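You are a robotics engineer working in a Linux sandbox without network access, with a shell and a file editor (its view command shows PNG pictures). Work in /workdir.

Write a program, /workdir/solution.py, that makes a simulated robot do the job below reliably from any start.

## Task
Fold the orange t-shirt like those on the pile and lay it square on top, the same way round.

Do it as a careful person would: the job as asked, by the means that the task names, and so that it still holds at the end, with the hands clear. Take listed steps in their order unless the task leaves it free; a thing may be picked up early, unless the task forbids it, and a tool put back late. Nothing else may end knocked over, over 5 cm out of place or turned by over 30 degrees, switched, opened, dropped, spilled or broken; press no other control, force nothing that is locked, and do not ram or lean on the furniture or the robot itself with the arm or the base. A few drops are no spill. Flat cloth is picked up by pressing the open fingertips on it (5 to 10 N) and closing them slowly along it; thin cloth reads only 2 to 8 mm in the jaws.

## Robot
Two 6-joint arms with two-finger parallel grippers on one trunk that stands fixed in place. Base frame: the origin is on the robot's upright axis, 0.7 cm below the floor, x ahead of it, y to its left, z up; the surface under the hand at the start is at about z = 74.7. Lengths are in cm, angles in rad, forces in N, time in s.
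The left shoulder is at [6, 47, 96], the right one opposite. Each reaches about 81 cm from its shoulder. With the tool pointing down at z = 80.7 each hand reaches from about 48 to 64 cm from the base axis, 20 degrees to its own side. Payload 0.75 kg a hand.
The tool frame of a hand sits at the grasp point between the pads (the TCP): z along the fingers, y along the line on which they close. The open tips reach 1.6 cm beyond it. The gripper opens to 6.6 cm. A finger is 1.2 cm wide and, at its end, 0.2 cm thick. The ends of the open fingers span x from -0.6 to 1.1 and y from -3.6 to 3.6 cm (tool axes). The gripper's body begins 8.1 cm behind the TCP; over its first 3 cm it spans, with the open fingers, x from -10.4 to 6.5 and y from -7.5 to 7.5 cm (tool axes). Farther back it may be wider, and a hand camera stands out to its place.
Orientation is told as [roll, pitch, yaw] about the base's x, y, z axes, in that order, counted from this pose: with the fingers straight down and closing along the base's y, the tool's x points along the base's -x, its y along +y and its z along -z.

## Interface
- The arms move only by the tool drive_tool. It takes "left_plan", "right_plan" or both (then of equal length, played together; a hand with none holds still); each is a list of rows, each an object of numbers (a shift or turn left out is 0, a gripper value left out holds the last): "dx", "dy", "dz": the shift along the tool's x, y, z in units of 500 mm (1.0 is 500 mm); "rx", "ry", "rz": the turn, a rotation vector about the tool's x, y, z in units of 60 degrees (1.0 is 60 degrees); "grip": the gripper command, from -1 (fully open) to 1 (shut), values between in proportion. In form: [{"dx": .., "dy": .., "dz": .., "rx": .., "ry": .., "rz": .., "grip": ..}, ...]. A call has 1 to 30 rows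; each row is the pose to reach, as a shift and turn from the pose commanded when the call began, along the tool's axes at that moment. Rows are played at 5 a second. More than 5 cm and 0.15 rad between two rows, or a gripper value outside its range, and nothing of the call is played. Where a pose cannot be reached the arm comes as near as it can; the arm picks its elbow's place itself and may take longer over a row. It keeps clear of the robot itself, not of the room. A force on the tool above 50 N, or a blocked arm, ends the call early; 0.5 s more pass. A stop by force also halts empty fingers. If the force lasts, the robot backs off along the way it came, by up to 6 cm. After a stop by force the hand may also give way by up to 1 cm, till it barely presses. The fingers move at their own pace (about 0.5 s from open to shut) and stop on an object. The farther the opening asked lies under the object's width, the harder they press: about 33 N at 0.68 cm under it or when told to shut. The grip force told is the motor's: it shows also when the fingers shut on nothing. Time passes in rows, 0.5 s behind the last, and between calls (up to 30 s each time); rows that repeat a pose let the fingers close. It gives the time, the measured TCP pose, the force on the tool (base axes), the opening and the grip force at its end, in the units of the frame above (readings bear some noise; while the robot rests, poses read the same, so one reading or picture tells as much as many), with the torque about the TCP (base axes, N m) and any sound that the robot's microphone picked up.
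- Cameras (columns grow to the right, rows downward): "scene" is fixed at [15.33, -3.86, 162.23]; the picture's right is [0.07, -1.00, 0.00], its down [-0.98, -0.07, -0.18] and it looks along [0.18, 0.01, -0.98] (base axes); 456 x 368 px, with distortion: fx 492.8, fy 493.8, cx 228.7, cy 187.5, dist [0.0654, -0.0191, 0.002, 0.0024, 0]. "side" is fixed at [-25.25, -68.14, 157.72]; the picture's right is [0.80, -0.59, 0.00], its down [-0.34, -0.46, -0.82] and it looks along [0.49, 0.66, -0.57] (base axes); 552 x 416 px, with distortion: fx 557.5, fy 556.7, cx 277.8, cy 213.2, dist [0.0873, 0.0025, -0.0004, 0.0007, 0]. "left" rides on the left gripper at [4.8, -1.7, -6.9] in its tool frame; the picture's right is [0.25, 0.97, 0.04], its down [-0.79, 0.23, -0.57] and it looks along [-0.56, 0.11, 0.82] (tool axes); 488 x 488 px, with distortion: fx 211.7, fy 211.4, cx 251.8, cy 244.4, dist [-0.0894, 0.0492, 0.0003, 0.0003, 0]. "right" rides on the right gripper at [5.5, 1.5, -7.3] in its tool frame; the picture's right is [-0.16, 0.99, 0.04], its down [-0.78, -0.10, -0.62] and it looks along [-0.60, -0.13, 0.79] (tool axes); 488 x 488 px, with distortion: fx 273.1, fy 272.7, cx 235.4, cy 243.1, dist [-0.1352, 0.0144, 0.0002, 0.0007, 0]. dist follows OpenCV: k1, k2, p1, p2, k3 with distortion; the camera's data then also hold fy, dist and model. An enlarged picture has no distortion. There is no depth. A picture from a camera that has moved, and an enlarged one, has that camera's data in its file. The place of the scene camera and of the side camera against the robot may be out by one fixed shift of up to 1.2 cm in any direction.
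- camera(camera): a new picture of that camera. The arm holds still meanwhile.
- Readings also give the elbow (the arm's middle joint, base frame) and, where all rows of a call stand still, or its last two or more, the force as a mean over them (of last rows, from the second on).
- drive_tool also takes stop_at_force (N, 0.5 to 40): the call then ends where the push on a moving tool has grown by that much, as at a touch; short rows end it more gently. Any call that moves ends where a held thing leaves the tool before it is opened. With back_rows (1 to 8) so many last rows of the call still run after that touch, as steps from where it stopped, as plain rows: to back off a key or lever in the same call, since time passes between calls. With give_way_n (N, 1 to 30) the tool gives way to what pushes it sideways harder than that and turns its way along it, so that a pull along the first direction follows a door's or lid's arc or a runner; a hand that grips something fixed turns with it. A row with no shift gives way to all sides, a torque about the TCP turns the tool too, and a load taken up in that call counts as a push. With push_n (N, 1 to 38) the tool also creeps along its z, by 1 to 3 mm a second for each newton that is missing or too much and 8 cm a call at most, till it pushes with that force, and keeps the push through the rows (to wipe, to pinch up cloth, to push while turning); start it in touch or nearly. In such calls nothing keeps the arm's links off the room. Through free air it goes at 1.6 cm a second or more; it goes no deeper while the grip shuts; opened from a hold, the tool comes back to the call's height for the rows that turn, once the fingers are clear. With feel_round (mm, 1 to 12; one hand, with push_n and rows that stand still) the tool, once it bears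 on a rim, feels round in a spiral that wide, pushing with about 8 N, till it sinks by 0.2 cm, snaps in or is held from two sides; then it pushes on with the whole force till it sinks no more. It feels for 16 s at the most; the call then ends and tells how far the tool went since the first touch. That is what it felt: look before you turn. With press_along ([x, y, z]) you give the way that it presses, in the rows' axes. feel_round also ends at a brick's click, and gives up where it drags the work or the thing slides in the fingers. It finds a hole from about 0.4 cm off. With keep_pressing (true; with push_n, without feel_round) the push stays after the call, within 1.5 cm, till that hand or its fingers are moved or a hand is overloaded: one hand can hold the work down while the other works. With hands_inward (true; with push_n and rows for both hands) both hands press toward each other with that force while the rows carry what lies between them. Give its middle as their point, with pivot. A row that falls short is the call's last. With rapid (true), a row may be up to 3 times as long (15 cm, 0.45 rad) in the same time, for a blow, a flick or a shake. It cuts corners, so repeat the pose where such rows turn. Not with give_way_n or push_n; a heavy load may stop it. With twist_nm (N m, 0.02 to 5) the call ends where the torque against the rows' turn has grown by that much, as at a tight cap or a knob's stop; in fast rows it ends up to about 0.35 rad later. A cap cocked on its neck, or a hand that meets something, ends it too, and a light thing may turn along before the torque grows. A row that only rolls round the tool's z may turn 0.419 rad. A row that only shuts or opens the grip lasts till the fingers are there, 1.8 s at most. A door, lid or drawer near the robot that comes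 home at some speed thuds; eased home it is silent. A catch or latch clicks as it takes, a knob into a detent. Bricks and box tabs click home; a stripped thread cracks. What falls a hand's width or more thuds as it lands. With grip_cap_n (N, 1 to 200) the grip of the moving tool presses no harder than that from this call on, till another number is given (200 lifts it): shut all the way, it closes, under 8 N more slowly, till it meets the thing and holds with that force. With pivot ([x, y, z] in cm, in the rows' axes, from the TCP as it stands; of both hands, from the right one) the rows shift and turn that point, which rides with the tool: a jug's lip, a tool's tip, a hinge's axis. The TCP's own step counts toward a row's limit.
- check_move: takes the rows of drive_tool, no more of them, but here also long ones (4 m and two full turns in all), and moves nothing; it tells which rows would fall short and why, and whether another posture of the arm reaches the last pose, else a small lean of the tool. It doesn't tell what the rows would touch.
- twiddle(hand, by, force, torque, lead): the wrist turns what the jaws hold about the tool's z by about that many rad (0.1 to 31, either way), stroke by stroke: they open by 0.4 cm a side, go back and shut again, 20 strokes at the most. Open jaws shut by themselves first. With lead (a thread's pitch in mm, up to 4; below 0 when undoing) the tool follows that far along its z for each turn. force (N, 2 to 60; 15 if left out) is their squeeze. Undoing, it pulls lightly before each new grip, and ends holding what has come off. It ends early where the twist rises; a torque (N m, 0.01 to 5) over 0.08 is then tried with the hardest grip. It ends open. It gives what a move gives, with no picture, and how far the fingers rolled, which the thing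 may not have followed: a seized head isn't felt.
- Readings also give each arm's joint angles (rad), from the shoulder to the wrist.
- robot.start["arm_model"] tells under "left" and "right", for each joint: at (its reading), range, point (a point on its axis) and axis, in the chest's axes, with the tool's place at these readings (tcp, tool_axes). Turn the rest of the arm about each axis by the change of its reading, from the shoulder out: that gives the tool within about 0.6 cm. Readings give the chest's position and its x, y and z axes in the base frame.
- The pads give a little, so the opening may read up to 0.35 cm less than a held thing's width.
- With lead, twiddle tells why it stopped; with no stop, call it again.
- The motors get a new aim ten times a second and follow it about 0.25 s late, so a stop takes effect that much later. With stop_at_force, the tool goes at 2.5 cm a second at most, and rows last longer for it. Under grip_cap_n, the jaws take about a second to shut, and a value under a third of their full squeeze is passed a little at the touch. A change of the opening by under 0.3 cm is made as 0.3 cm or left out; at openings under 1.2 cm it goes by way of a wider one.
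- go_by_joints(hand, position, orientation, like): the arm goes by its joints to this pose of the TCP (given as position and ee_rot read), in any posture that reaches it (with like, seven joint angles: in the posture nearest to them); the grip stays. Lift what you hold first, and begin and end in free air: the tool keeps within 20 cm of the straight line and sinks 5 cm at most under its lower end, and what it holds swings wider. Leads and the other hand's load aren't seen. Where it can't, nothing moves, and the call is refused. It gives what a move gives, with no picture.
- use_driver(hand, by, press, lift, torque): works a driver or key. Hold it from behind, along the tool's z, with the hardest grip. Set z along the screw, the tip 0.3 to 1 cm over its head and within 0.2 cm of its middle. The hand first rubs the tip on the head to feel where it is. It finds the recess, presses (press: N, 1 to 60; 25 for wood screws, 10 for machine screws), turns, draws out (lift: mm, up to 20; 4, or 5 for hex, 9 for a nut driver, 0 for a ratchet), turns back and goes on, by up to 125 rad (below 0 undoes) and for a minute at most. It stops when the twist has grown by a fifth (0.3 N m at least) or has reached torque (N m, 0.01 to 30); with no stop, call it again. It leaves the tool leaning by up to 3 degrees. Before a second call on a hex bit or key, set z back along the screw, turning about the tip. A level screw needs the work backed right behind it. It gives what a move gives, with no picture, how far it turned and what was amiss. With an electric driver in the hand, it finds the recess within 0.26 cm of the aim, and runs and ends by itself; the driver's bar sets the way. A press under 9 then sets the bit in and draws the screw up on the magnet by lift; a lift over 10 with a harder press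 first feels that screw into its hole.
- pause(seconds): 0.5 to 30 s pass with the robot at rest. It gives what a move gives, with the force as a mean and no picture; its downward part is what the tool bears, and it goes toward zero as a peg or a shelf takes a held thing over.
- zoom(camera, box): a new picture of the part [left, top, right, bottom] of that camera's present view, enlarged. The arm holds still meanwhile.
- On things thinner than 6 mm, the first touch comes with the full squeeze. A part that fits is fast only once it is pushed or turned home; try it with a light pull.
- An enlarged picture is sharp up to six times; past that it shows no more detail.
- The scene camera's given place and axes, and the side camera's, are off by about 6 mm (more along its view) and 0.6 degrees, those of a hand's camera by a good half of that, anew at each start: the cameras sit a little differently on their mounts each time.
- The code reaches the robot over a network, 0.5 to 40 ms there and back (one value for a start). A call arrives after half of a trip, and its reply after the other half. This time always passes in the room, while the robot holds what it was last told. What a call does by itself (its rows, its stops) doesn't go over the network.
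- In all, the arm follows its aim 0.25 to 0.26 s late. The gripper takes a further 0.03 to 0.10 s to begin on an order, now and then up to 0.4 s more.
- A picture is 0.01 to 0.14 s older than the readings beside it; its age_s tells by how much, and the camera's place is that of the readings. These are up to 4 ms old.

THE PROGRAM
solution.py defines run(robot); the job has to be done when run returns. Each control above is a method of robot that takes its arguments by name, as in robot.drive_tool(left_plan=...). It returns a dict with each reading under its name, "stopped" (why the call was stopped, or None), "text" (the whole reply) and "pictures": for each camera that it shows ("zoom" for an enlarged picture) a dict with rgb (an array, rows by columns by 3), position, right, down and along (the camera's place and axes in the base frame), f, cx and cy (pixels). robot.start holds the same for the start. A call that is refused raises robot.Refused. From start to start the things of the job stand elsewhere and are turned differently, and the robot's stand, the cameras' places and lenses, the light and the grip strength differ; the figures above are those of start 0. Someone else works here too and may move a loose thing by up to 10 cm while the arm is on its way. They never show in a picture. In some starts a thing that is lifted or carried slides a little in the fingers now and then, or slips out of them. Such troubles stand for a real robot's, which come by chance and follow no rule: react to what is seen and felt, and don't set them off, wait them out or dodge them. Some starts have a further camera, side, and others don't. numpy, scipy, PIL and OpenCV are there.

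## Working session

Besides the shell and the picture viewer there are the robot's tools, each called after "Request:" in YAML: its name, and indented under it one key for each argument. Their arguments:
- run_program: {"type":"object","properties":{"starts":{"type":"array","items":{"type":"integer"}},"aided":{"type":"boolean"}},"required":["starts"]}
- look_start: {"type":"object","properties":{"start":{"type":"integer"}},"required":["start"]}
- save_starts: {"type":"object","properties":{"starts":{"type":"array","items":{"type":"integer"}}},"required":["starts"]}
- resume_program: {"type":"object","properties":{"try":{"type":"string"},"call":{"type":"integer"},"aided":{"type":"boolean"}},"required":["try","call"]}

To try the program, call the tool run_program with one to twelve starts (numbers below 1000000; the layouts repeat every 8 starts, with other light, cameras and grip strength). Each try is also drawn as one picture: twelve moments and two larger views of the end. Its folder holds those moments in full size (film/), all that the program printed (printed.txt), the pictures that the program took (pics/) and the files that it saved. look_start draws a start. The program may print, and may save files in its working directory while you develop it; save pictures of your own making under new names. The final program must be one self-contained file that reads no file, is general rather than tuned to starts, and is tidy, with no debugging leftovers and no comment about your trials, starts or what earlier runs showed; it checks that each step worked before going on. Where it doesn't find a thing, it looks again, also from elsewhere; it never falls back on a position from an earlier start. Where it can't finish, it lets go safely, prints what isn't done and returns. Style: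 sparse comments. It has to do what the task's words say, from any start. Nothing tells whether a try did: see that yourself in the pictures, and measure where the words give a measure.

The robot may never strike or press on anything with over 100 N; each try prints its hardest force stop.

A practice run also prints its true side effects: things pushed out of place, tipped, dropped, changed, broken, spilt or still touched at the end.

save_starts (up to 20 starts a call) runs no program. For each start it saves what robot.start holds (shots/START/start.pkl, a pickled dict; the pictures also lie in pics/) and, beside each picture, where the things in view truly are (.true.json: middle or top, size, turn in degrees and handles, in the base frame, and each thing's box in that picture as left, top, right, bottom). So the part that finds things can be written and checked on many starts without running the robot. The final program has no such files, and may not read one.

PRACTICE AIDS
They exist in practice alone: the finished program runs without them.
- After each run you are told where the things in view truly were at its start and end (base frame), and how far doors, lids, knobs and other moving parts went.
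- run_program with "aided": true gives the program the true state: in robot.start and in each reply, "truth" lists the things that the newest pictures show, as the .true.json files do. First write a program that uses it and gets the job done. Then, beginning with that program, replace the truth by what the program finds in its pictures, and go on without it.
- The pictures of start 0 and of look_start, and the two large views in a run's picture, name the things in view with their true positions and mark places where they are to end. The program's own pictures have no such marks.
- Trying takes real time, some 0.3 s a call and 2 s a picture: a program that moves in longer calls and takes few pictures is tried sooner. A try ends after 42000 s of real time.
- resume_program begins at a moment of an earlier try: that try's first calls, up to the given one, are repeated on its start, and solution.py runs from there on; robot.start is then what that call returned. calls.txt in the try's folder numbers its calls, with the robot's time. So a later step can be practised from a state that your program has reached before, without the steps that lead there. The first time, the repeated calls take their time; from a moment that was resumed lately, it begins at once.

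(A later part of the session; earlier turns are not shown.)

```bash
cd /workdir; ls; ls runs | tail -15; cat runs/058_start220/printed.txt | tail -30; tail -15 runs/058_start220/calls.txt; wc solution.py
```

```text
dev
m.png
m1.png
m2.png
m_left.png
m_right.png
m_side.png
pics
runs
shots
solution.py
start0
v10
v11
v12
v31
v4
v5
v6
v7
v8
v9
057_start207
057_start208
057_start209
058_start210
058_start211
058_start212
058_start213
058_start214
058_start215
058_start216
058_start217
058_start218
058_start219
058_start220
058_start221
416 453.1 s drive_tool
417 453.2 s zoom
418 453.2 s zoom
419 453.2 s zoom
420 453.2 s zoom
421 454.4 s drive_tool
422 454.4 s zoom
423 454.4 s zoom
424 454.5 s zoom
425 454.5 s zoom
426 455.6 s drive_tool
427 455.6 s zoom
428 455.7 s zoom
429 455.7 s zoom
430 455.7 s zoom
 1740 11311 89056 solution.py
```

```bash
cd /workdir; for s in 210 211 212 213 214 215 216 217 218 219 220 221; do d=runs/058_start$s; echo "== $s: $(tail -1 $d/calls.txt) ; pics $(ls $d/pics | grep -c png)"; cat $d/printed.txt; ls -la --time-style=full-iso $d | head -12; done; diff solution.py v12/solution_final.py && echo same
```

```text
== 210: 637 699.9 s drive_tool ; pics 316
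total 1396
drwxr-xr-x   4 agent agent    4096 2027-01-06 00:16:38.255039922 +0000 .
drwxr-xr-x 229 agent agent   12288 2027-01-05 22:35:38.718818451 +0000 ..
-rw-r--r--   1 agent agent   12605 1970-01-01 00:00:00.000000000 +0000 calls.txt
drwxr-xr-x   2 agent agent    4096 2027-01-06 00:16:38.207039920 +0000 film
-rw-r--r--   1 agent agent 1279326 1970-01-01 00:00:00.000000000 +0000 film.png
drwxr-xr-x   2 agent agent   20480 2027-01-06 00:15:58.716778827 +0000 pics
-rw-r--r--   1 agent agent       0 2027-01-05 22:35:32.170818212 +0000 printed.txt
-rw-r--r--   1 agent agent   89056 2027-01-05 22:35:31.764019362 +0000 solution.py
== 211: 1279 1399.1 s drive_tool ; pics 640
Setback: the shirt sticks out from the pile
total 1144
drwxr-xr-x   4 agent agent   4096 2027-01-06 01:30:14.519201333 +0000 .
drwxr-xr-x 229 agent agent  12288 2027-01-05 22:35:38.718818451 +0000 ..
-rw-r--r--   1 agent agent  26116 1970-01-01 00:00:00.000000000 +0000 calls.txt
drwxr-xr-x   2 agent agent   4096 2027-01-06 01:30:14.403201329 +0000 film
-rw-r--r--   1 agent agent 976198 1970-01-01 00:00:00.000000000 +0000 film.png
drwxr-xr-x   2 agent agent  45056 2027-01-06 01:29:09.132914288 +0000 pics
-rw-r--r--   1 agent agent     44 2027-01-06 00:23:19.671054594 +0000 printed.txt
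-rw-r--r--   1 agent agent  89056 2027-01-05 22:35:00.384580722 +0000 solution.py
== 212: 649 684.8 s drive_tool ; pics 332
Setback: an arm could not follow
total 1144
drwxr-xr-x   4 agent agent    4096 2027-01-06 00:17:48.463042488 +0000 .
drwxr-xr-x 229 agent agent   12288 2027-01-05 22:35:38.718818451 +0000 ..
-rw-r--r--   1 agent agent   12788 1970-01-01 00:00:00.000000000 +0000 calls.txt
drwxr-xr-x   2 agent agent    4096 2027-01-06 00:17:48.407042486 +0000 film
-rw-r--r--   1 agent agent 1019167 1970-01-01 00:00:00.000000000 +0000 film.png
drwxr-xr-x   2 agent agent   20480 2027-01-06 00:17:09.610987512 +0000 pics
-rw-r--r--   1 agent agent      33 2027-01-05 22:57:19.188788543 +0000 printed.txt
-rw-r--r--   1 agent agent   89056 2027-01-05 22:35:02.705374244 +0000 solution.py
== 213: 611 673.5 s drive_tool ; pics 312
total 1140
drwxr-xr-x   4 agent agent    4096 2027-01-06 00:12:04.243029907 +0000 .
drwxr-xr-x 229 agent agent   12288 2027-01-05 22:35:38.718818451 +0000 ..
-rw-r--r--   1 agent agent   12017 1970-01-01 00:00:00.000000000 +0000 calls.txt
drwxr-xr-x   2 agent agent    4096 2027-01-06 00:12:04.183029905 +0000 film
-rw-r--r--   1 agent agent 1022509 1970-01-01 00:00:00.000000000 +0000 film.png
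drwxr-xr-x   2 agent agent   20480 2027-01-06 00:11:27.025073381 +0000 pics
-rw-r--r--   1 agent agent       0 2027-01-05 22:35:34.416905153 +0000 printed.txt
-rw-r--r--   1 agent agent   89056 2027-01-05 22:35:34.043401316 +0000 solution.py
== 214: 1922 2108.7 s drive_tool ; pics 956
Setback: an arm could not follow
Setback: the shirt is not folded to size
Setback: a hand has no hold of the cloth
total 1456
drwxr-xr-x   4 agent agent    4096 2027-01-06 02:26:39.059325035 +0000 .
drwxr-xr-x 229 agent agent   12288 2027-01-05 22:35:38.718818451 +0000 ..
-rw-r--r--   1 agent agent   40387 1970-01-01 00:00:00.000000000 +0000 calls.txt
drwxr-xr-x   2 agent agent    4096 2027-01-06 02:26:38.907325030 +0000 film
-rw-r--r--   1 agent agent 1258612 1970-01-01 00:00:00.000000000 +0000 film.png
drwxr-xr-x   2 agent agent   69632 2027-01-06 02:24:54.481841590 +0000 pics
-rw-r--r--   1 agent agent     115 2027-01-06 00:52:07.292413370 +0000 printed.txt
-rw-r--r--   1 agent agent   89056 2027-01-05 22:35:02.257582190 +0000 solution.py
== 215: 675 734.2 s drive_tool ; pics 336
Setback: a hand has no hold of the cloth
Setback: a hand has no hold of the cloth
Setback: an arm could not follow
total 1292
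drwxr-xr-x   4 agent agent    4096 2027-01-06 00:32:32.047074782 +0000 .
drwxr-xr-x 229 agent agent   12288 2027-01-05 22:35:38.718818451 +0000 ..
-rw-r--r--   1 agent agent   13354 1970-01-01 00:00:00.000000000 +0000 calls.txt
drwxr-xr-x   2 agent agent    4096 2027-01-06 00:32:31.987074780 +0000 film
-rw-r--r--   1 agent agent 1169498 1970-01-01 00:00:00.000000000 +0000 film.png
drwxr-xr-x   2 agent agent   20480 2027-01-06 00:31:49.074148171 +0000 pics
-rw-r--r--   1 agent agent     115 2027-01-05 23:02:47.640063576 +0000 printed.txt
-rw-r--r--   1 agent agent   89056 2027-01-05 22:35:38.742621006 +0000 solution.py
== 216: 710 766.6 s drive_tool ; pics 360
total 1188
drwxr-xr-x   4 agent agent    4096 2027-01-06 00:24:06.691056312 +0000 .
drwxr-xr-x 229 agent agent   12288 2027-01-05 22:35:38.718818451 +0000 ..
-rw-r--r--   1 agent agent   14022 1970-01-01 00:00:00.000000000 +0000 calls.txt
drwxr-xr-x   2 agent agent    4096 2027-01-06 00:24:06.639056310 +0000 film
-rw-r--r--   1 agent agent 1062335 1970-01-01 00:00:00.000000000 +0000 film.png
drwxr-xr-x   2 agent agent   24576 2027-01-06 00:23:22.735793952 +0000 pics
-rw-r--r--   1 agent agent       0 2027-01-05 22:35:02.462796568 +0000 printed.txt
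-rw-r--r--   1 agent agent   89056 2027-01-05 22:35:02.096863330 +0000 solution.py
== 217: 558 608.8 s drive_tool ; pics 272
total 1264
drwxr-xr-x   4 agent agent    4096 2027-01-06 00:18:36.627044248 +0000 .
drwxr-xr-x 229 agent agent   12288 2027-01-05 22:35:38.718818451 +0000 ..
-rw-r--r--   1 agent agent   11046 1970-01-01 00:00:00.000000000 +0000 calls.txt
drwxr-xr-x   2 agent agent    4096 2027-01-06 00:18:36.571044246 +0000 film
-rw-r--r--   1 agent agent 1147294 1970-01-01 00:00:00.000000000 +0000 film.png
drwxr-xr-x   2 agent agent   20480 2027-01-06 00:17:58.918001943 +0000 pics
-rw-r--r--   1 agent agent       0 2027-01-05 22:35:30.983352168 +0000 printed.txt
-rw-r--r--   1 agent agent   89056 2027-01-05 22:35:30.574810482 +0000 solution.py
== 218: 919 1009.2 s drive_tool ; pics 444
Setback: the sides are not folded to width
total 1276
drwxr-xr-x   4 agent agent    4096 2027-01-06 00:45:53.743104084 +0000 .
drwxr-xr-x 229 agent agent   12288 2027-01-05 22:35:38.718818451 +0000 ..
-rw-r--r--   1 agent agent   18357 1970-01-01 00:00:00.000000000 +0000 calls.txt
drwxr-xr-x   2 agent agent    4096 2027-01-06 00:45:53.667104081 +0000 film
-rw-r--r--   1 agent agent 1130104 1970-01-01 00:00:00.000000000 +0000 film.png
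drwxr-xr-x   2 agent agent   36864 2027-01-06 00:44:56.538603105 +0000 pics
-rw-r--r--   1 agent agent      43 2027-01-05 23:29:42.510937009 +0000 printed.txt
-rw-r--r--   1 agent agent   89056 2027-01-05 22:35:02.517405915 +0000 solution.py
== 219: 544 603.2 s drive_tool ; pics 280
total 1368
drwxr-xr-x   4 agent agent    4096 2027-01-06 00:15:21.723037125 +0000 .
drwxr-xr-x 229 agent agent   12288 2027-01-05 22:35:38.718818451 +0000 ..
-rw-r--r--   1 agent agent   10671 1970-01-01 00:00:00.000000000 +0000 calls.txt
drwxr-xr-x   2 agent agent    4096 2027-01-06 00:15:21.679037123 +0000 film
-rw-r--r--   1 agent agent 1257154 1970-01-01 00:00:00.000000000 +0000 film.png
drwxr-xr-x   2 agent agent   20480 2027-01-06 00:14:45.005563841 +0000 pics
-rw-r--r--   1 agent agent       0 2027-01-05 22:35:02.070536581 +0000 printed.txt
-rw-r--r--   1 agent agent   89056 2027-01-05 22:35:01.668914465 +0000 solution.py
== 220: 430 455.7 s zoom ; pics 212
total 1320
drwxr-xr-x   4 agent agent    4096 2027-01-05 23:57:24.138997740 +0000 .
drwxr-xr-x 229 agent agent   12288 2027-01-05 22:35:38.718818451 +0000 ..
-rw-r--r--   1 agent agent    8451 1970-01-01 00:00:00.000000000 +0000 calls.txt
drwxr-xr-x   2 agent agent    4096 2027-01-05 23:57:24.094997738 +0000 film
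-rw-r--r--   1 agent agent 1207170 1970-01-01 00:00:00.000000000 +0000 film.png
drwxr-xr-x   2 agent agent   20480 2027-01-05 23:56:23.418994960 +0000 pics
-rw-r--r--   1 agent agent       0 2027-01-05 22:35:38.030818426 +0000 printed.txt
-rw-r--r--   1 agent agent   89056 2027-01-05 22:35:37.691815888 +0000 solution.py
== 221: 1200 1263.4 s drive_tool ; pics 596
Setback: the shirt sticks out from the pile
total 1440
drwxr-xr-x   4 agent agent    4096 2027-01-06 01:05:25.643146916 +0000 .
drwxr-xr-x 229 agent agent   12288 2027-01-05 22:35:38.718818451 +0000 ..
-rw-r--r--   1 agent agent   24357 1970-01-01 00:00:00.000000000 +0000 calls.txt
drwxr-xr-x   2 agent agent    4096 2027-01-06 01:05:25.551146912 +0000 film
-rw-r--r--   1 agent agent 1292875 1970-01-01 00:00:00.000000000 +0000 film.png
drwxr-xr-x   2 agent agent   36864 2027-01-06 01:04:28.698218369 +0000 pics
-rw-r--r--   1 agent agent      44 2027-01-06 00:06:53.767018560 +0000 printed.txt
-rw-r--r--   1 agent agent   89056 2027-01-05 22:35:32.859463306 +0000 solution.py
same
```

```bash
cd /workdir; ls dev; cat dev/last.py; cat dev/rebuild.py; ls runs/058_start220/film; ls runs/058_start220/pics | tail -30
```

```text
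after.py
b6.sh
both.sh
build.sh
callno.py
cat.py
crop.py
ed.py
exp.py
exp5.py
exp6.py
exp7.py
exp8.py
exp9.py
final.py
fold.py
hemv.py
ik.py
job.py
known.py
last.py
lays.py
lg.sh
m2.py
main.py
many.py
mkknown.py
mock.py
mont.py
motion.py
off.py
old
pairs.py
pk.py
raw.py
raw2.py
rebuild.py
rows.py
scene.py
seq.py
shim.py
shirt.py
show.py
snaps.py
stack.py
summ.sh
t_ahead.py
t_body.py
t_corn.py
t_cov.py
t_cov2.py
t_diff.py
t_ends.py
t_exp.py
t_full.py
t_half.py
t_lag.py
t_lay.py
t_lime.py
t_miss.py
t_mock.py
t_mock7.py
t_neck.py
t_pat.py
t_pile.py
t_pile2.py
t_pk2.py
t_prof.py
t_reach.py
t_rel.py
t_rereg.py
t_roll.py
t_side.py
t_sl.py
t_st.py
t_st2.py
t_top.py
three.sh
unfold.py
util.py
var.py
vision.py
exec(open('/workdir/dev/off.py').read())
import re
# last.py RUN px spec,spec.. [starts]: a column per start; spec = tag:size[:index]; best view
def best(d,c,size,px,h,ang=0):
    V=load_views(d); g=c+np.moveaxis(np.mgrid[size/2:-size/2:px*1j,size/2:-size/2:px*1j],0,-1)@frame(ang); out=[]
    for v in V:
        rays=np.float32(v.rays(g.reshape(-1,2),d['z']+h)).reshape(px,px,3); im=np.zeros((px,px,3),'u1')
        for t in v.tiles:
            u,w=project(t,rays); ok=(u>1)&(w>1)&(u<t['rgb'].shape[1]-2)&(w<t['rgb'].shape[0]-2); im[ok]=cv2.remap(t['rgb'],u,w,cv2.INTER_LINEAR)[ok]
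        k=px//8; out.append(((im.max(2)>35)[k:-k,k:-k].mean()-.25*distance(v.origin[:2],c)/(v.origin[2]-d['z'])+.03*(v.tool is None),im))
    return np.ascontiguousarray(max(out,key=lambda o:o[0])[1][...,::-1])
if __name__=='__main__':
  px=int(sys.argv[2]); cols=[]
  for D in sorted(sum((glob.glob(f'/workdir/runs/{r}_*') for r in sys.argv[1].split(',')),[])):
    k=D.split('start')[-1]
    if sys.argv[4:] and k not in sys.argv[4:]: continue
    fs=sorted(glob.glob(D+'/look*.pkl'),key=lambda f:int(f.split('/look')[1].split('_')[0])); tags=[f.split('_')[-1][:-4] for f in fs]; ims=[]
    for spec in sys.argv[3].split(','):
        tag,size,*i=spec.split(':'); m=[f for f,t,n in zip(fs,tags,tags[1:]+['']) if (t==tag and (n!=tag or tag!='packet')) or (tag=='flat' and t=='open' and n=='half')]
        try: f=m[int(i[0]) if i else -1]
        except IndexError: ims.append(np.zeros((px,px,3),'u1')); continue
        d=pickle.load(open(f,'rb')); mk=np.unpackbits(d['mask']).reshape(GRID.shape[:2])>0
        top=tag in('lain','top','clear','pushed'); c=d['pile']['centre'] if top or not mk.any() else (GRID[mk].max(0)+GRID[mk].min(0))/2
        im=best(d,c,float(size),px,7 if top else 1,d['pile']['angle'] if top else 0); cv2.putText(im,k+' '+f.split('look')[-1][:-4],(2,12),0,.45,(255,255,255),1); ims.append(im)
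    if any(i.any() for i in ims): cols.append(np.vstack(ims))
  n=int(os.environ.get('COLS',len(cols))); cols+=[cols[0]*0]*(-len(cols)%n)
  cv2.imwrite('/workdir/m.png',np.vstack([np.hstack(cols[i:i+n]) for i in range(0,len(cols),n)]))
# rebuild.py RUN [starts]: look pkls from the pictures of a run without debug output
import sys,json; A=sys.argv[1:]
exec(open('/workdir/dev/off.py').read())
TOP={0:79.6,1:79.7,2:78.6,3:78.9,4:78.9,5:78.7,6:78.2,7:78.1}
import re
Z={}
for f in glob.glob('/workdir/runs/05[56]_*/log.txt'):
    Z.setdefault(int(f.split('start')[1][:3])%8,[]).append(float(re.search(r'table z ([\d.]+)',open(f).read()).group(1)))
for D in sorted(glob.glob(f'/workdir/runs/{A[0]}_*')):
    k=int(D.split('start')[1])
    if A[1:] and str(k) not in A[1:]: continue
    eye=json.load(open(D+'/pics/000_scene.json'))['position']
    fs=sorted(glob.glob(D+'/pics/*_zoom.json'),key=lambda f:int(f.split('/')[-1].split('_')[0])); looks=[]; i=0
    while i+1<len(fs):
        if distance(json.load(open(fs[i]))['position'],eye)<.5: looks.append([fs[i:i+4]]); i+=4
        else: looks[-1].append(fs[i:i+2]); i+=2
    slots=[(s,h) for s in STATIONS for h in (1,-1)]+[(s,-1) for s in PILE_STATIONS]+[(s,h) for s in SEARCH_STATIONS for h in (1,-1)]
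    known=None; pile=None; tags=[]
    for n,L in enumerate(looks):
        V=[]
        for j,files in enumerate(L):
            tiles=[{**json.load(open(f)),'rgb':cv2.imread(f[:-4]+'png')[...,::-1].copy()} for f in files]
            tool=None
            if j:
                (x,y,z_,t),h=slots[j-1]; R=upright(0,t); tool=(np.array(tiles[0]['position'])-R@([4.8,-1.7,-6.9] if h>0 else [5.5,1.5,-7.3]),R)
            V.append(View(tiles,tool))
        if known is None:
            known=V; z,links=register(V,[],74.7,2); table=find_table(V,np.concatenate([p[:,0] for _,_,p in links])); top=polygon(table); z=np.mean(Z[k%8]); register(V,[],z,.1,rough=False)
        for v,kv in zip(V,known): v.error=kv.error
        for v in V: v.classify(z,top)
        if len(V)>7: pile=find_block(V,z,FOLDED) or pile
        s=Sight(V,z,top,pile)
        tag=('lain' if abs(pile.centre[1]+16)<3.5 and pile.centre[0]<46 else 'glance') if len(V)==1 else 'top' if s.area<150 and len(V)==7 else 'pushed' if s.area<150 else 'packet' if s.area<560 and s.area>.85*cv2.contourArea(cv2.boxPoints(cv2.minAreaRect(np.float32(outline(s.mask))))) else 'open'
        tags.append(f'{n}{tag[:2]}')
        pack=[([{q:(cv2.imencode('.jpg',w,[cv2.IMWRITE_JPEG_QUALITY,96])[1] if q=='rgb' else w) for q,w in tile.items()} for tile in v.tiles],v.tool,v.error) for v in V]
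        pickle.dump(dict(views=pack,z=z,table=table,pile=pile.__dict__,truth=[],mask=np.packbits(s.mask),call=int(L[0][0].split('/')[-1].split('_')[0])),open(D+'/look%02d_%s.pkl'%(n,tag),'wb'))
        W=[v.seen*(1/(1+(distance(GRID,v.origin[:2])/(v.origin[2]-z)*3)**2))**4*(v.rgb.max(2)>40) for v in V]
        im=(sum(v.rgb*w[...,None] for v,w in zip(V,W))/np.maximum(sum(W),1e-12)[...,None]).clip(0,255).astype('u1'); cv2.imwrite(D+'/look%02d_%s.jpg'%(n,tag),im[...,::-1])
    print(k,*tags,flush=True)
00_0s.png
01_40s.png
02_58s.png
03_87s.png
04_113s.png
05_133s.png
06_167s.png
07_200s.png
08_252s.png
09_317s.png
10_373s.png
11_456s.png
452_zoom.json
452_zoom.png
453_zoom.json
453_zoom.png
454_zoom.json
454_zoom.png
456_zoom.json
456_zoom.png
457_zoom.json
457_zoom.png
458_zoom.json
458_zoom.png
459_zoom.json
459_zoom.png
461_zoom.json
461_zoom.png
462_zoom.json
462_zoom.png
463_zoom.json
463_zoom.png
464_zoom.json
464_zoom.png
466_zoom.json
466_zoom.png
467_zoom.json
467_zoom.png
468_zoom.json
468_zoom.png
469_zoom.json
469_zoom.png
```

```bash
cd /workdir; tail -45 runs/058_start220/calls.txt | tr '\n' ';'; echo; grep -n "def \|^class " solution.py | tail -70
```

```text
386 416.6 s drive_tool;387 417.3 s drive_tool;388 418.0 s drive_tool;389 418.0 s zoom;390 418.1 s zoom;391 418.1 s zoom;392 418.1 s zoom;393 422.0 s drive_tool;394 423.4 s drive_tool;395 425.1 s drive_tool;396 426.0 s drive_tool;397 428.0 s drive_tool;398 429.7 s drive_tool;399 431.4 s drive_tool;400 432.1 s drive_tool;401 432.9 s drive_tool;402 432.9 s zoom;403 432.9 s zoom;404 432.9 s zoom;405 433.0 s zoom;406 436.7 s drive_tool;407 438.5 s drive_tool;408 439.7 s drive_tool;409 442.4 s drive_tool;410 445.8 s drive_tool;411 451.1 s drive_tool;412 451.1 s zoom;413 451.1 s zoom;414 451.2 s zoom;415 451.2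 s zoom;416 453.1 s drive_tool;417 453.2 s zoom;418 453.2 s zoom;419 453.2 s zoom;420 453.2 s zoom;421 454.4 s drive_tool;422 454.4 s zoom;423 454.4 s zoom;424 454.5 s zoom;425 454.5 s zoom;426 455.6 s drive_tool;427 455.6 s zoom;428 455.7 s zoom;429 455.7 s zoom;430 455.7 s zoom;
1025:    def trail(self, hand, sight, tip):
1035:    def drop(self, hand, way):
1040:    def pair(self, xs, ys, heights):
1045:    def line_of_hands(self):
1048:    def wheel(self, centre, span, height, angle=0):
1061:    def lay_taut(self):
1076:    def spread(self, hand, sight, tip):
1088:    def take_tips(self, sight, tips):
1101:    def lay_by_hem(self):
1111:    def change_hands(self):
1124:    def open_out(self, face_up):
1135:    def loosen(self, sight, sides):
1137:        def nearer(tip):
1140:        def handy(tips):
1155:class Folder(Spreader):
1158:    def fold_over(self, hands, creases, targets, heights, way, rots):
1174:    def fold_line(self):
1177:    def fold_sleeve(self, hand, sight, pose, height):
1193:    def fold_corners(self, pose):
1211:    def draw_nearer(self, pose, held, ends, rots, strip, lacking):
1213:        def raised(draw):
1216:        def in_view(draw):
1236:    def fold_hem(self, pose):
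1273:class Top:
1276:    def __init__(self, bench, views, pile=None):
1284:    def roughness(self):
1287:    def silhouette(self, views):
1292:    def waist(self, view):
1301:    def overhangs(self, view):
1306:    def print_in(self, views):
1314:class Stacker(Folder):
1317:    def packet(self, sight, pose):
1330:    def push_course(self, goal):
1342:    def push_route(self, hand, poses, fingers):
1354:    def push_pile(self, goal, whole=False):
1371:    def slide_pile(self, goal):
1377:    def make_room(self, sight):
1386:    def pile_at(self, pose, within, angle):
1389:    def return_pile(self):
1404:    def tow(self, pose, goal, spin):
1413:    def bring_together(self, pose):
1432:    def holding(self, pose, ahead, span, height, flip=0, gap=0, lean=1):
1443:    def scoop(self, grip, width):
1456:        def stage(span, height=0, gap=JAWS, lean=SCOOP_LEAN, rock=0):
1460:        def follow(*stages, **options):
1463:        def skim(apart, least, most, rounds):
1486:    def pick_up(self, pose):
1500:    def drape(self, end, span, drop):
1512:    def misplacement(self, width):
1526:    def unhand(self, end, span):
1528:        def place(hand, ahead, wider, height, flip, gap=0):
1531:        def draw_out(hand):
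1541:    def lay_on_pile(self, pose):
1561:    def smooth(self, now, ahead):
1563:        def places(span, height, shift=0):
1578:    def pat(self, now):
1597:    def inspect(self):
1600:    def tidy(self):
1609:    def flaw(self, now):
1622:    def clear_pile(self):
1649:class Job(Stacker):
1650:    def __init__(self, robot):
1656:    def insist(self, step, *arguments):
1665:    def lies_ready(self, sight, body):
1672:    def unfold(self, sight, body):
1682:        def take(pairs):
1695:    def advance(self, sight):
1709:    def fold_onto_pile(self):
1727:    def attempt(self, step):
1735:def run(robot):
```

View /workdir/runs/058_start220/film.png

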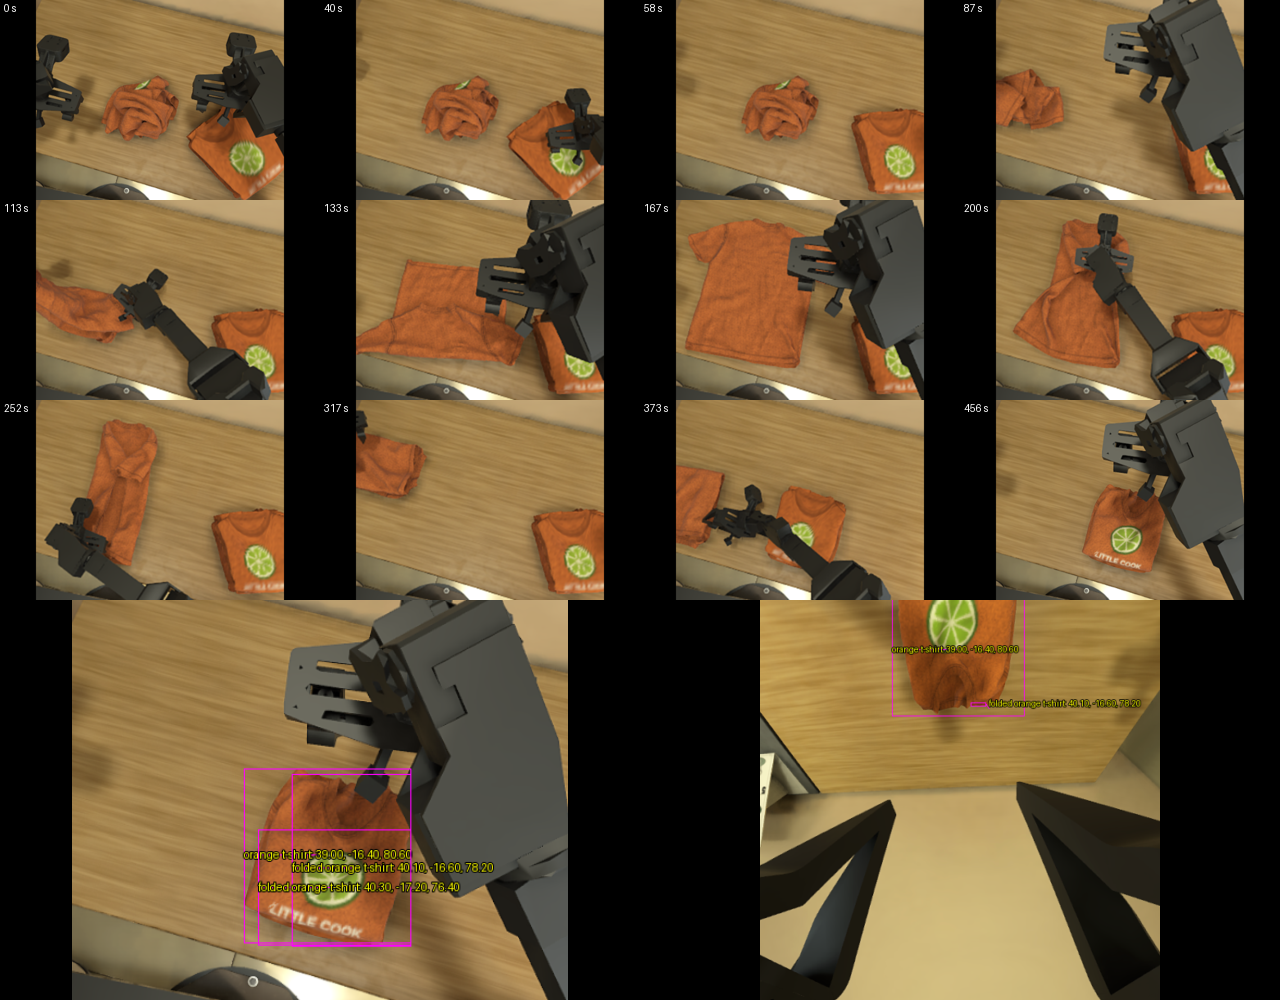

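```bash
cd /workdir/dev; (python3 rebuild.py 058 210 212 213 215 216 217 219 220 > /tmp/rb1.txt 2>&1 &) ; (python3 rebuild.py 058 218 221 211 214 > /tmp/rb2.txt 2>&1 &); cat t_prof.py t_rel.py lays.py
```

```text
import sys; A=sys.argv[1:]
exec(open('/workdir/dev/off.py').read()); APART=np.array([.5,-.5])
exec(open('/workdir/dev/stack.py').read().split('class Stacker')[0])
L57={200:[(15,16,17,17)],201:[(19,21,22,22)],202:[(20,21,22,24),(43,45,46,48)],203:[(50,52,53,54)],204:[(14,17,18,20),(35,37,38,39)],205:[(32,34,35,36),(56,58,59,60)],206:[(33,35,36,36)],207:[(18,21,22,24),(42,44,45,46),(70,72,73,74)],208:[(14,16,17,18)],209:[(23,27,28,29),(61,63,64,65)]}
def lays(runs):
    for D in sorted(sum((glob.glob(f'/workdir/runs/{r}_*') for r in runs),[])):
        fs={int(f.split('/look')[1].split('_')[0]):f for f in glob.glob(D+'/look*.pkl')}; ns=sorted(fs); tag={n:fs[n].split('_')[-1][:-4] for n in ns}
        if '057_' in D: Ls=L57[int(D[-3:])]
        else:
            Ls=[]
            for i,n in enumerate(ns[:-1]):
                if tag[n]=='packet': pk=n
                if tag[n]=='lain' and tag[ns[i+1]]=='top': Ls.append((pk,n,ns[i+1],ns[i+1]))
        for l in Ls: yield D[-3:],l,[pickle.load(open(fs[n],'rb')) for n in l],'057_' in D
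def top(d,refit):
    t=Top.__new__(Top); p=d['pile']; t.pile=Block(p['centre'],p['angle'],p['length'],p['width'],p['height']); t.table=polygon(d['table'])
    if refit:
        V=load_views(d)
        for v in V: v.classify(d['z'],t.table)
        t.pile=find_block(V,d['z'],FOLDED)
    t.level=d['z']+t.pile.height+2; t.half=np.array([t.pile.length,t.pile.width])/2; return t
if __name__=='__main__':
  R=[]
  for k,l,(b,la,t0,t1),re_ in lays(A):
    T=top(b,re_); row=[]
    for d in (t0,t1)[:1+(l[2]!=l[3])]:
        V=load_views(d); S=T.silhouette(V); pr=T.print_in(V)
        prof=np.array([[np.max(s*S[abs(S[:,0]-a)<1,1],initial=0) for a in (8,4,0,-4,-8)] for s in (1,-1)])
        ends=np.array([S[:,0].max(),-S[:,0].min()])
        print(k,l[2],'half',T.half.round(1),'L',prof[0].round(1),'R',prof[1].round(1),'ends',ends.round(1),'lime',pr.round(2),'held',T.print_in(load_views(la)).round(2) if d is t0 else '',flush=True)
        if d is t0: R.append([*T.half,*prof.ravel(),*ends,*pr])
  R=np.array(R); print('mean',np.nanmean(R,0)); print('sd',np.nanstd(R,0))
import sys; B=sys.argv[1:]
exec(open('/workdir/dev/last.py').read().split('if __name')[0])
exec(open('/workdir/dev/t_prof.py').read().split("if __name")[0])
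cols=[]
for k,l,(b,la,t0,t1),re_ in lays(B[:1]):
    if f'{k}:{l[2]}' not in B[1:]: continue
    T=top(b,re_); V=load_views(t1); H=relief(V,t1['z'],T.pile.pose)-T.pile.height
    px=380; im=best(t1,T.pile.centre,30,px,T.pile.height+2,T.pile.angle)
    hm=cv2.resize(cv2.applyColorMap(np.uint8(np.clip((H+3)/8*255,0,255)),cv2.COLORMAP_JET),(px,px))
    uv=lambda l: tuple(int(x) for x in ((15-np.array(l)[::-1])/30*px))
    for i in (im,hm): cv2.rectangle(i,uv(T.half),uv(-T.half),(255,255,255),1)
    for a in range(-12,13,4):
        for c in (-11.5,-9.5,-5,0,5,9.5,11.5): cv2.putText(hm,'%.1f'%H[int((15-a)*8),int((15-c)*8)],(uv([a,c])[0]-11,uv([a,c])[1]+4),0,.33,(0,0,0),1)
    cv2.putText(im,f'{k} {l[2]} h {T.pile.height:.1f}',(2,12),0,.45,(255,255,255),1); cols.append(np.vstack([im,hm]))
cv2.imwrite('/workdir/m.png',np.hstack(cols))
import sys; A=sys.argv[1:]; sys.argv=['x']
exec(open('/workdir/dev/last.py').read().split("if __name")[0])
exec(open('/workdir/dev/stack.py').read().split('class Stacker')[0])
# lays.py RUN px start:flat,strip,packet,lain,top,last ...
px=int(A[1]); cols=[]
for a in A[2:]:
    k,ns=a.split(':'); ns=[int(n) for n in ns.split(',')]
    get=lambda n: pickle.load(open(glob.glob(f'/workdir/runs/{A[0]}_start{k}/look{n:02d}_*.pkl')[0],'rb'))
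    d=get(ns[2]); V=load_views(d); top=polygon(d['table'])
    for v in V: v.classify(d['z'],top)
    pile=find_block(V,d['z'],FOLDED); ims=[]
    for j,n in enumerate(ns):
        d=get(n); mk=np.unpackbits(d['mask']).reshape(GRID.shape[:2])>0
        if j<2: im=best(d,np.array([52,0]),56,px,.5)
        elif j==2: im=best(d,np.array([pile.centre[0]+1,21]),32,px,1)
        elif len(d['views'])>7: im=best(d,d['pile']['centre'],32,px,7,d['pile']['angle'])
        else:
            im=best(d,pile.centre,32,px,7,pile.angle); uv=lambda l: tuple(int(x) for x in ((16-np.array(l)[::-1])/32*px))
            cv2.rectangle(im,uv([pile.length/2,pile.width/2]),uv([-pile.length/2,-pile.width/2]),(255,255,255),1)
        cv2.putText(im,f'{k} {n}',(2,12),0,.45,(255,255,255),1); ims.append(im)
    cols.append(np.vstack(ims))
cv2.imwrite('/workdir/m.png',np.hstack(cols))
```

```bash
cd /workdir; sed -n 1270,1330p solution.py; sed -n 1538,1740p solution.py; cat /tmp/rb1.txt /tmp/rb2.txt
```

```text
PUSH_TILTS = (*np.arange(.4, .9, .02), *np.arange(.38, .08, -.02))


class Top:
    """What a round of views shows on and round the pile, in the pile's frame."""

    def __init__(self, bench, views, pile=None):
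        register(views[1:], bench.known, bench.z, .01, rough=False)
        self.views, self.pile, self.table = views, pile or bench.pile, bench.top
        self.level = bench.z + self.pile.height + 2
        self.half = np.array([self.pile.length, self.pile.width]) / 2
        self.heights, self.inside = relief(views, bench.z, self.pile.pose), (self.half - abs(PATCH)).min(-1)

    @property
    def roughness(self):
        return np.std((self.heights - ndimage.gaussian_filter(self.heights, 10))[self.inside > 4])

    def silhouette(self, views):
        for view in views:
            view.classify(self.level, self.table)
        return self.pile.pose.local(GRID[morph(Sight(views, self.level, polygon(self.pile.corners())).mask, cv2.MORPH_OPEN, .8)])

    def waist(self, view):
        """How far cloth goes to the left and to the right at the waist; NaN where the picture ends before it does."""
        along, across = self.silhouette([view]).T
        sides = np.array([side * np.mean([np.max(side * across[abs(along - place) < .3], initial=0) for place in WAIST])
                          for side in (1, -1)])
        shown = [sample(view.seen * 1., self.pile.pose.world([[place, beyond] for place in WAIST])).min() > .5
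                 for beyond in sides + 2 * APART]
        return np.where(shown, sides, np.nan)

    def overhangs(self, view):
        """How far cloth goes beyond the pile's collar end and beyond its other end."""
        along = self.silhouette([view])[:, 0]
        return np.array([along.max(initial=0), -along.min(initial=0)]) - self.half[0]

    def print_in(self, views):
        """How far the print lies ahead of its due place and to the left of it, and its turn; NaN for what no view shows."""
        for view in views:
            view.classify(self.level + 1, self.table)
        found = np.ma.masked_invalid([find_print(view, self.pile) for view in views])
        return np.ma.median(found, 0).filled(np.nan) + [PRINT_OFFSET, 0, 0]


class Stacker(Folder):
    """Bringing the pile to where both hands reach it, laying the folded shirt on it and pushing it back."""

    def packet(self, sight, pose):
        """Pose of the folded shirt's middle, and its length."""
        pose = Pose(*middle(sight.mask), pose.angle)
        places = np.arange(-7, 8)
        for _ in range(2):
            sides, ends = sight.sides_at(pose, places), sight.ends_at(pose, places, 0)
            skew = (np.polyfit(places, sides.mean(1), 1)[0] - np.polyfit(places, ends[:, 1], 1)[0]) / 2
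            pose = pose.shifted(0, sides.mean(), skew)
        length, widths = np.percentile(ends[:, 0], 80) - ends[:, 1].mean(), sides[:, 0] - sides[:, 1] - abs(pose.axes[0, 1])
        expect(abs(length - 1 - self.pile.length) < 3 and -3.1 < widths.mean() - self.pile.width < 2.7
               and .85 < sight.area / length / widths.mean() < 1.06, 'the shirt is not folded to size')
        return pose.shifted(ends[:, 1].mean() + length / 2), length

    def push_course(self, goal):
        draw_out(right)
        self.rig.move({h: [place(h, -2, wider, 10, 2.6), place(h, -5, 16, 18, 1)] for h, wider in ((left, -4), (right, 16))})

    def lay_on_pile(self, pose):
        """The shirt hangs from its shoulders; drawn over the pile, it comes to lie face up."""
        length, width, drop, span = self.pick_up(pose)
        self.covered, pile = True, self.pile
        self.carry(self.holding(pile.pose, -pile.length / 2 - 2, span, pile.height + drop + 5, 1.6), step=2.5)
        span = distance(*(h.lower_tip for h in self.hands))
        aim = np.array([drop - length / 2 - 1.2, 0, -.06])
        for slack in (1, 1.2, 1.5, np.inf):
            end = pile.pose.shifted(*aim)
            self.drape(end, span, drop)
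            ahead, waist, collar, spin = self.misplacement(width)
            aside = .6 * waist + .4 * collar - .15
            if np.all(np.abs([ahead, aside, spin]) < slack * np.array([.8, .7, .12])):
                break
            self.carry(*(self.holding(end, back, span, pile.height + height, flip)
                         for back, height, flip in ((-4, drop - 6, 2.1), (-10, drop + 4, 1.6))), step=2)
            swing = np.clip(aim[2] - .8 * spin, -.3, .2) - aim[2]
            aim -= ahead, aside - 6.4 * swing, -swing
        self.unhand(end, span)

    def smooth(self, now, ahead):
        """Stroke the laid shirt from its middle to both sides, more to the side that centres it; False if it lies smooth."""
        def places(span, height, shift=0):
            return self.holding(now.pile.pose.shifted(0, shift), ahead, span, self.pile.height + height)
        if now.roughness < .23:
            return False
        _, offset, spin = np.nan_to_num(now.print_in(now.views))
        aside = np.clip(-.4 - offset - (ahead + PRINT_OFFSET) * spin, -2.2, 2.2)
        self.rig.move({h: [(pos + 10 * UP, rot, SHUT), (pos, rot)] for h, (pos, rot) in places(6, 6).items()}, rest=1)
        self.rig.steer(places(6, 1), step=1.5)
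        stages = [places(span - abs(aside), height, aside) for span, height in ((13, 1), (18, 3), (19, 12))]

        # The outstretched left arm sinks as it draws back.
        ease = {self.left: .6 - .3 * aside, self.right: .3 * aside}
        self.rig.move({h: [(stage[h][0] + h.lag + ease[h] * UP, stage[h][1]) for stage in stages] for h in self.hands}, step=1)
        return True

    def pat(self, now):
        """Pat the laid shirt's edges in with the open fingers where they jut out over the pile's; False if none does."""
        hand, pile, cloth = self.right, now.pile, now.pile.pose.world(now.silhouette(now.views))
        allowed, patted = 1.4 if self.flaw(now) else 1.8, False
        for way, place in product(np.array([[0, -1], [1, 0], [0, 1], [-1, 0]]), (-5, 5)):
            side = pile.pose.shifted(*way * now.half, heading(way))
            out, along = side.local(cloth).T
            jut = out[along * place > 0].max(initial=0)
            if jut < 1.2 or not allowed < out.max() < 4.5:
                continue
            rot, level = upright(pile.angle + np.pi / 2 * abs(way[1]), min(0, .2 * way[0])), self.z + pile.height - 1
            (start, rot), end = [hand.touching(at(side.world([gap, place]), level), rot) for gap in (jut + 2.8, 1)]
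            self.rig.move({hand: [(start + 10 * UP, rot, OPEN)]})
            self.rig.steer({hand: (start, rot)}, 1, step=2.5)
            self.rig.steer({hand: end}, step=1)
            self.rig.move({hand: [(start + UP, rot), (start + 10 * UP, rot)]}, step=2.5)
            patted = True
        return patted

    def inspect(self):
        return Top(self, self.look().views, self.bare.pile)

    def tidy(self):
        """Pat and smooth the laid shirt where it needs it, and make sure that it lies like those below it."""
        now = self.inspect()
        for step, *place in (self.pat,), (self.smooth, 4), (self.pat,), (self.smooth, -3), (self.pat,):
            if step(now, *place):
                now = self.inspect()
        flaw = self.flaw(now)
        expect(not flaw, flaw)

    def flaw(self, now):
        """What is amiss with the shirt on the pile, or None."""
        cloth, (ahead, aside, spin) = now.silhouette(now.views), now.print_in(now.views)
        thin, thick = np.percentile((now.heights - self.bare.heights)[now.inside > 2.8], [3, 99])
        spin, size = np.nan_to_num(spin), np.ptp(cloth, axis=0)
        checks = {
            'the print does not lie as on the pile': np.hypot(ahead, aside) < 2.5,
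            'the shirt does not lie square': abs(spin) < .19 and abs(aside + PRINT_TO_COLLAR * spin) < 2.8,
            'the shirt sticks out from the pile': np.all(abs(cloth) < now.half + 2.4) and np.all(size < 2 * now.half + 3.2),
            'the hem sticks out beyond the collar': np.all(cloth[:, 0] < ahead + now.half[0] + 2.2),
            'the shirt does not lie evenly': .5 < thin and thick < 6.8 and now.roughness < .3}
        return next((flaw for flaw, fine in checks.items() if not fine), None)

    def clear_pile(self):
        """Lift a badly laid shirt off the pile again, by an edge."""
        hand, bare = self.right, self.bare
        for way in np.array([[1, 0], [0, -1], [0, 1]] * 2):
            now = self.inspect()
            load = now.heights - np.maximum(bare.heights, bare.pile.height - .5) > 1
            if load[bare.inside > 2].mean() < .1:
                self.covered = False
                return
            core = PATCH.reshape(-1, 2)[np.argmax(ndimage.distance_transform_edt(load & (bare.inside > 0)))]
            behind, aside = np.moveaxis((core - PATCH) @ frame(heading(way)).T, -1, 0)
            edge = behind[~load & (behind > 0) & (abs(aside) < .5)].min(initial=14)
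            spot = at(bare.pile.pose.world(core - (edge - 1.7) * way), self.z + bare.pile.height + .6)
            pos, rot = hand.touching(spot, upright(bare.pile.angle + np.pi / 2 * way[0]))
            self.rig.move({hand: [(pos + 14 * UP, rot, OPEN), (pos + 5 * UP, rot)]}, rest=1)
            self.rig.steer({hand: (pos, rot)}, 1, step=1.5)
            self.rig.move({hand: [(None, None, opening(gap)) for gap in (5, 3.5, 2, 0, 0)]})
            if THIN < hand.gap < 1.6:
                self.rig.move({hand: [(pos + 14 * UP, rot)]}, step=2)
            self.release()
        raise Failed('the shirt does not lie neatly on the pile')


STEPS = 90
TIME_FOR_RETRIES, TIME_FOR_A_TRY = 24000, 6500


class Job(Stacker):
    def __init__(self, robot):
        super().__init__(robot)
        self.lead = None
        self.hem_lays, self.fresh = 0, True
        self.deadline = time.monotonic() + TIME_FOR_RETRIES

    def insist(self, step, *arguments):
        """Repeat a step whose pinch came up empty."""
        for _ in range(2):
            try:
                return step(*arguments)
            except Missed:
                self.release()
        return step(*arguments)

    def lies_ready(self, sight, body):
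        hem = body.pose.world(HEM_MIDDLE)
        collar_free = body.slopes.mean() - 2 * max(0, body.lacking.max() - 1) > 3.2 - self.hem_lays
        return (body.fit > .88 and body.spans.min() > 18.5 and collar_free and not sight.face_up
                and abs(body.pose.angle) < .15 and abs(hem[1]) < 3.5 and abs(body.pose.world([-17, 0])[1]) < 4
                and -3 < hem[0] - self.hem_line < 2.5)

    def unfold(self, sight, body):
        """Take the hem corners if they lie free, else the cuffs, else any tip; begin anew if the hem has not helped."""
        sides = find_sides(sight) if sight.area > 650 else []
        if self.hem_lays > 2:
            body, sides, self.lead = None, [], None
        ring = outline(sight.mask)
        hems = [body.hems] if body and body.fit > .85 else []
        cuffs = [body.cuffs] if body and body.fit > .72 and body.spans.min() > 21 else []
        cuffs += [(s.cuff, ring[np.argmax(distance(ring, s.hem))]) for s in sides if distance(ring, s.hem).max() > 46]

        def take(pairs):
            return any(distance(*tips) > 20 and self.take_tips(sight, sorted(tips, key=lambda tip: -tip[1])) for tips in pairs)
        lays, self.hem_lays = self.hem_lays, 0
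        if take(hems):
            wrong_face = sight.face_up and abs(body.pose.angle) < 1.2 and sight.area > 1350
            self.open_out(wrong_face)
            self.hem_lays = 1 if wrong_face else lays + 1
        elif take(cuffs):
            self.lay_taut()
        else:
            self.loosen(sight, sides)
        self.misses, self.fresh = [], True

    def advance(self, sight):
        """Take the shirt one step on; True once it lies on the pile."""
        body = find_body(sight) if sight.area > 750 else None
        if not (body and self.fresh and self.lies_ready(sight, body)):
            self.unfold(sight, body)
            return False
        self.fresh = False
        for hand, height in zip(self.hands, (2, 2.5)):
            self.fold_sleeve(hand, sight, body.pose, height)
        self.insist(self.fold_corners, body.pose)
        self.lay_on_pile(self.insist(self.fold_hem, body.pose))
        self.tidy()
        return True

    def fold_onto_pile(self):
        sight = self.survey()
        for _ in range(STEPS):
            try:
                if self.advance(self.make_room(sight)):
                    return
            except (Setback, self.robot.Refused) as trouble:
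                print('Setback:', trouble)
                self.release()
                self.lead = None
                if self.covered:
                    expect(time.monotonic() < self.deadline, trouble, Failed)
                    self.clear_pile()
            if time.monotonic() > self.deadline + TIME_FOR_A_TRY:
                break
            sight = self.look()
        raise Failed('the shirt is not folded')

    def attempt(self, step):
        try:
            step()
        except Exception as trouble:
            print('Not done:', trouble)
            self.release()


def run(robot):
    job = Job(robot)
    job.attempt(job.fold_onto_pile)
    if job.home:
        job.attempt(job.return_pile)
    job.park(job.hands)
210 0op 1op 2op 3gl 4op 5gl 6op 7op 8gl 9op 10op 11op 12op 13gl 14pa 15pa 16pa 17gl 18gl 19pa 20pa 21pa 22pu
212 0op 1op 2op 3gl 4op 5op 6op 7gl 8op 9op 10op 11gl 12op 13op 14op 15gl 16pa 17pa 18pa 19gl 20gl 21pa 22pa 23pu
213 0op 1op 2op 3gl 4op 5gl 6op 7op 8op 9op 10gl 11pa 12pa 13pa 14gl 15gl 16pa 17pa 18pa 19pa 20pa 21pu
215 0op 1op 2op 3op 4gl 5op 6op 7op 8gl 9op 10gl 11op 12op 13op 14op 15gl 16pa 17pa 18pa 19gl 20gl 21gl 22pa 23pu 24pu
216 0op 1op 2op 3gl 4op 5gl 6op 7gl 8op 9gl 10op 11op 12gl 13op 14gl 15op 16op 17op 18gl 19pa 20pa 21pa 22gl 23gl 24pa 25pa 26pa 27pu
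217 0op 1op 2op 3gl 4op 5gl 6op 7gl 8op 9op 10op 11op 12gl 13pa 14pa 15pa 16gl 17gl 18gl 19pa 20pu
219 0op 1op 2gl 3op 4gl 5op 6gl 7op 8op 9op 10op 11gl 12pa 13pa 14pa 15gl 16gl 17pa 18pa 19pa 20pu
220 0op 1op 2op 3gl 4op 5gl 6op 7op 8op 9gl 10pa 11pa 12pa 13gl 14gl 15pa
211 0op 1op 2gl 3op 4gl 5op 6gl 7op 8gl 9op 10op 11gl 12op 13op 14op 15gl 16pa 17pa 18pa 19gl 20gl 21pa 22pa 23pa 24pa 25pa 26pa 27pa 28pa 29op 30op 31gl 32op 33gl 34op 35op 36gl 37op 38op 39op 40op 41gl 42pa 43pa 44pa 45gl 46gl 47pa 48pu
214 0op 1op 2op 3gl 4op 5gl 6op 7op 8gl 9op 10gl 11op 12op 13op 14gl 15op 16op 17op 18pa 19pa 20op 21op 22gl 23op 24gl 25op 26gl 27op 28op 29gl 30op 31op 32op 33gl 34op 35op 36op 37pa 38op 39op 40gl 41op 42gl 43op 44op 45gl 46op 47op 48gl 49op 50gl 51op 52op 53gl 54op 55gl 56op 57op 58gl 59op 60op 61op 62op 63gl 64pa 65pa 66pa 67pa 68gl 69gl 70gl 71pa 72pa 73pu
218 0op 1op 2op 3gl 4op 5gl 6op 7op 8gl 9op 10op 11op 12op 13op 14op 15gl 16op 17gl 18op 19gl 20op 21op 22op 23op 24gl 25pa 26pa 27pa 28gl 29gl 30gl 31pa 32pa 33pu
221 0op 1op 2op 3gl 4op 5op 6gl 7op 8op 9op 10gl 11pa 12pa 13pa 14gl 15op 16op 17op 18op 19op 20op 21op 22pa 23pa 24op 25op 26gl 27op 28gl 29op 30op 31gl 32op 33op 34op 35gl 36pa 37pa 38pa 39gl 40gl 41pa 42pu
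```

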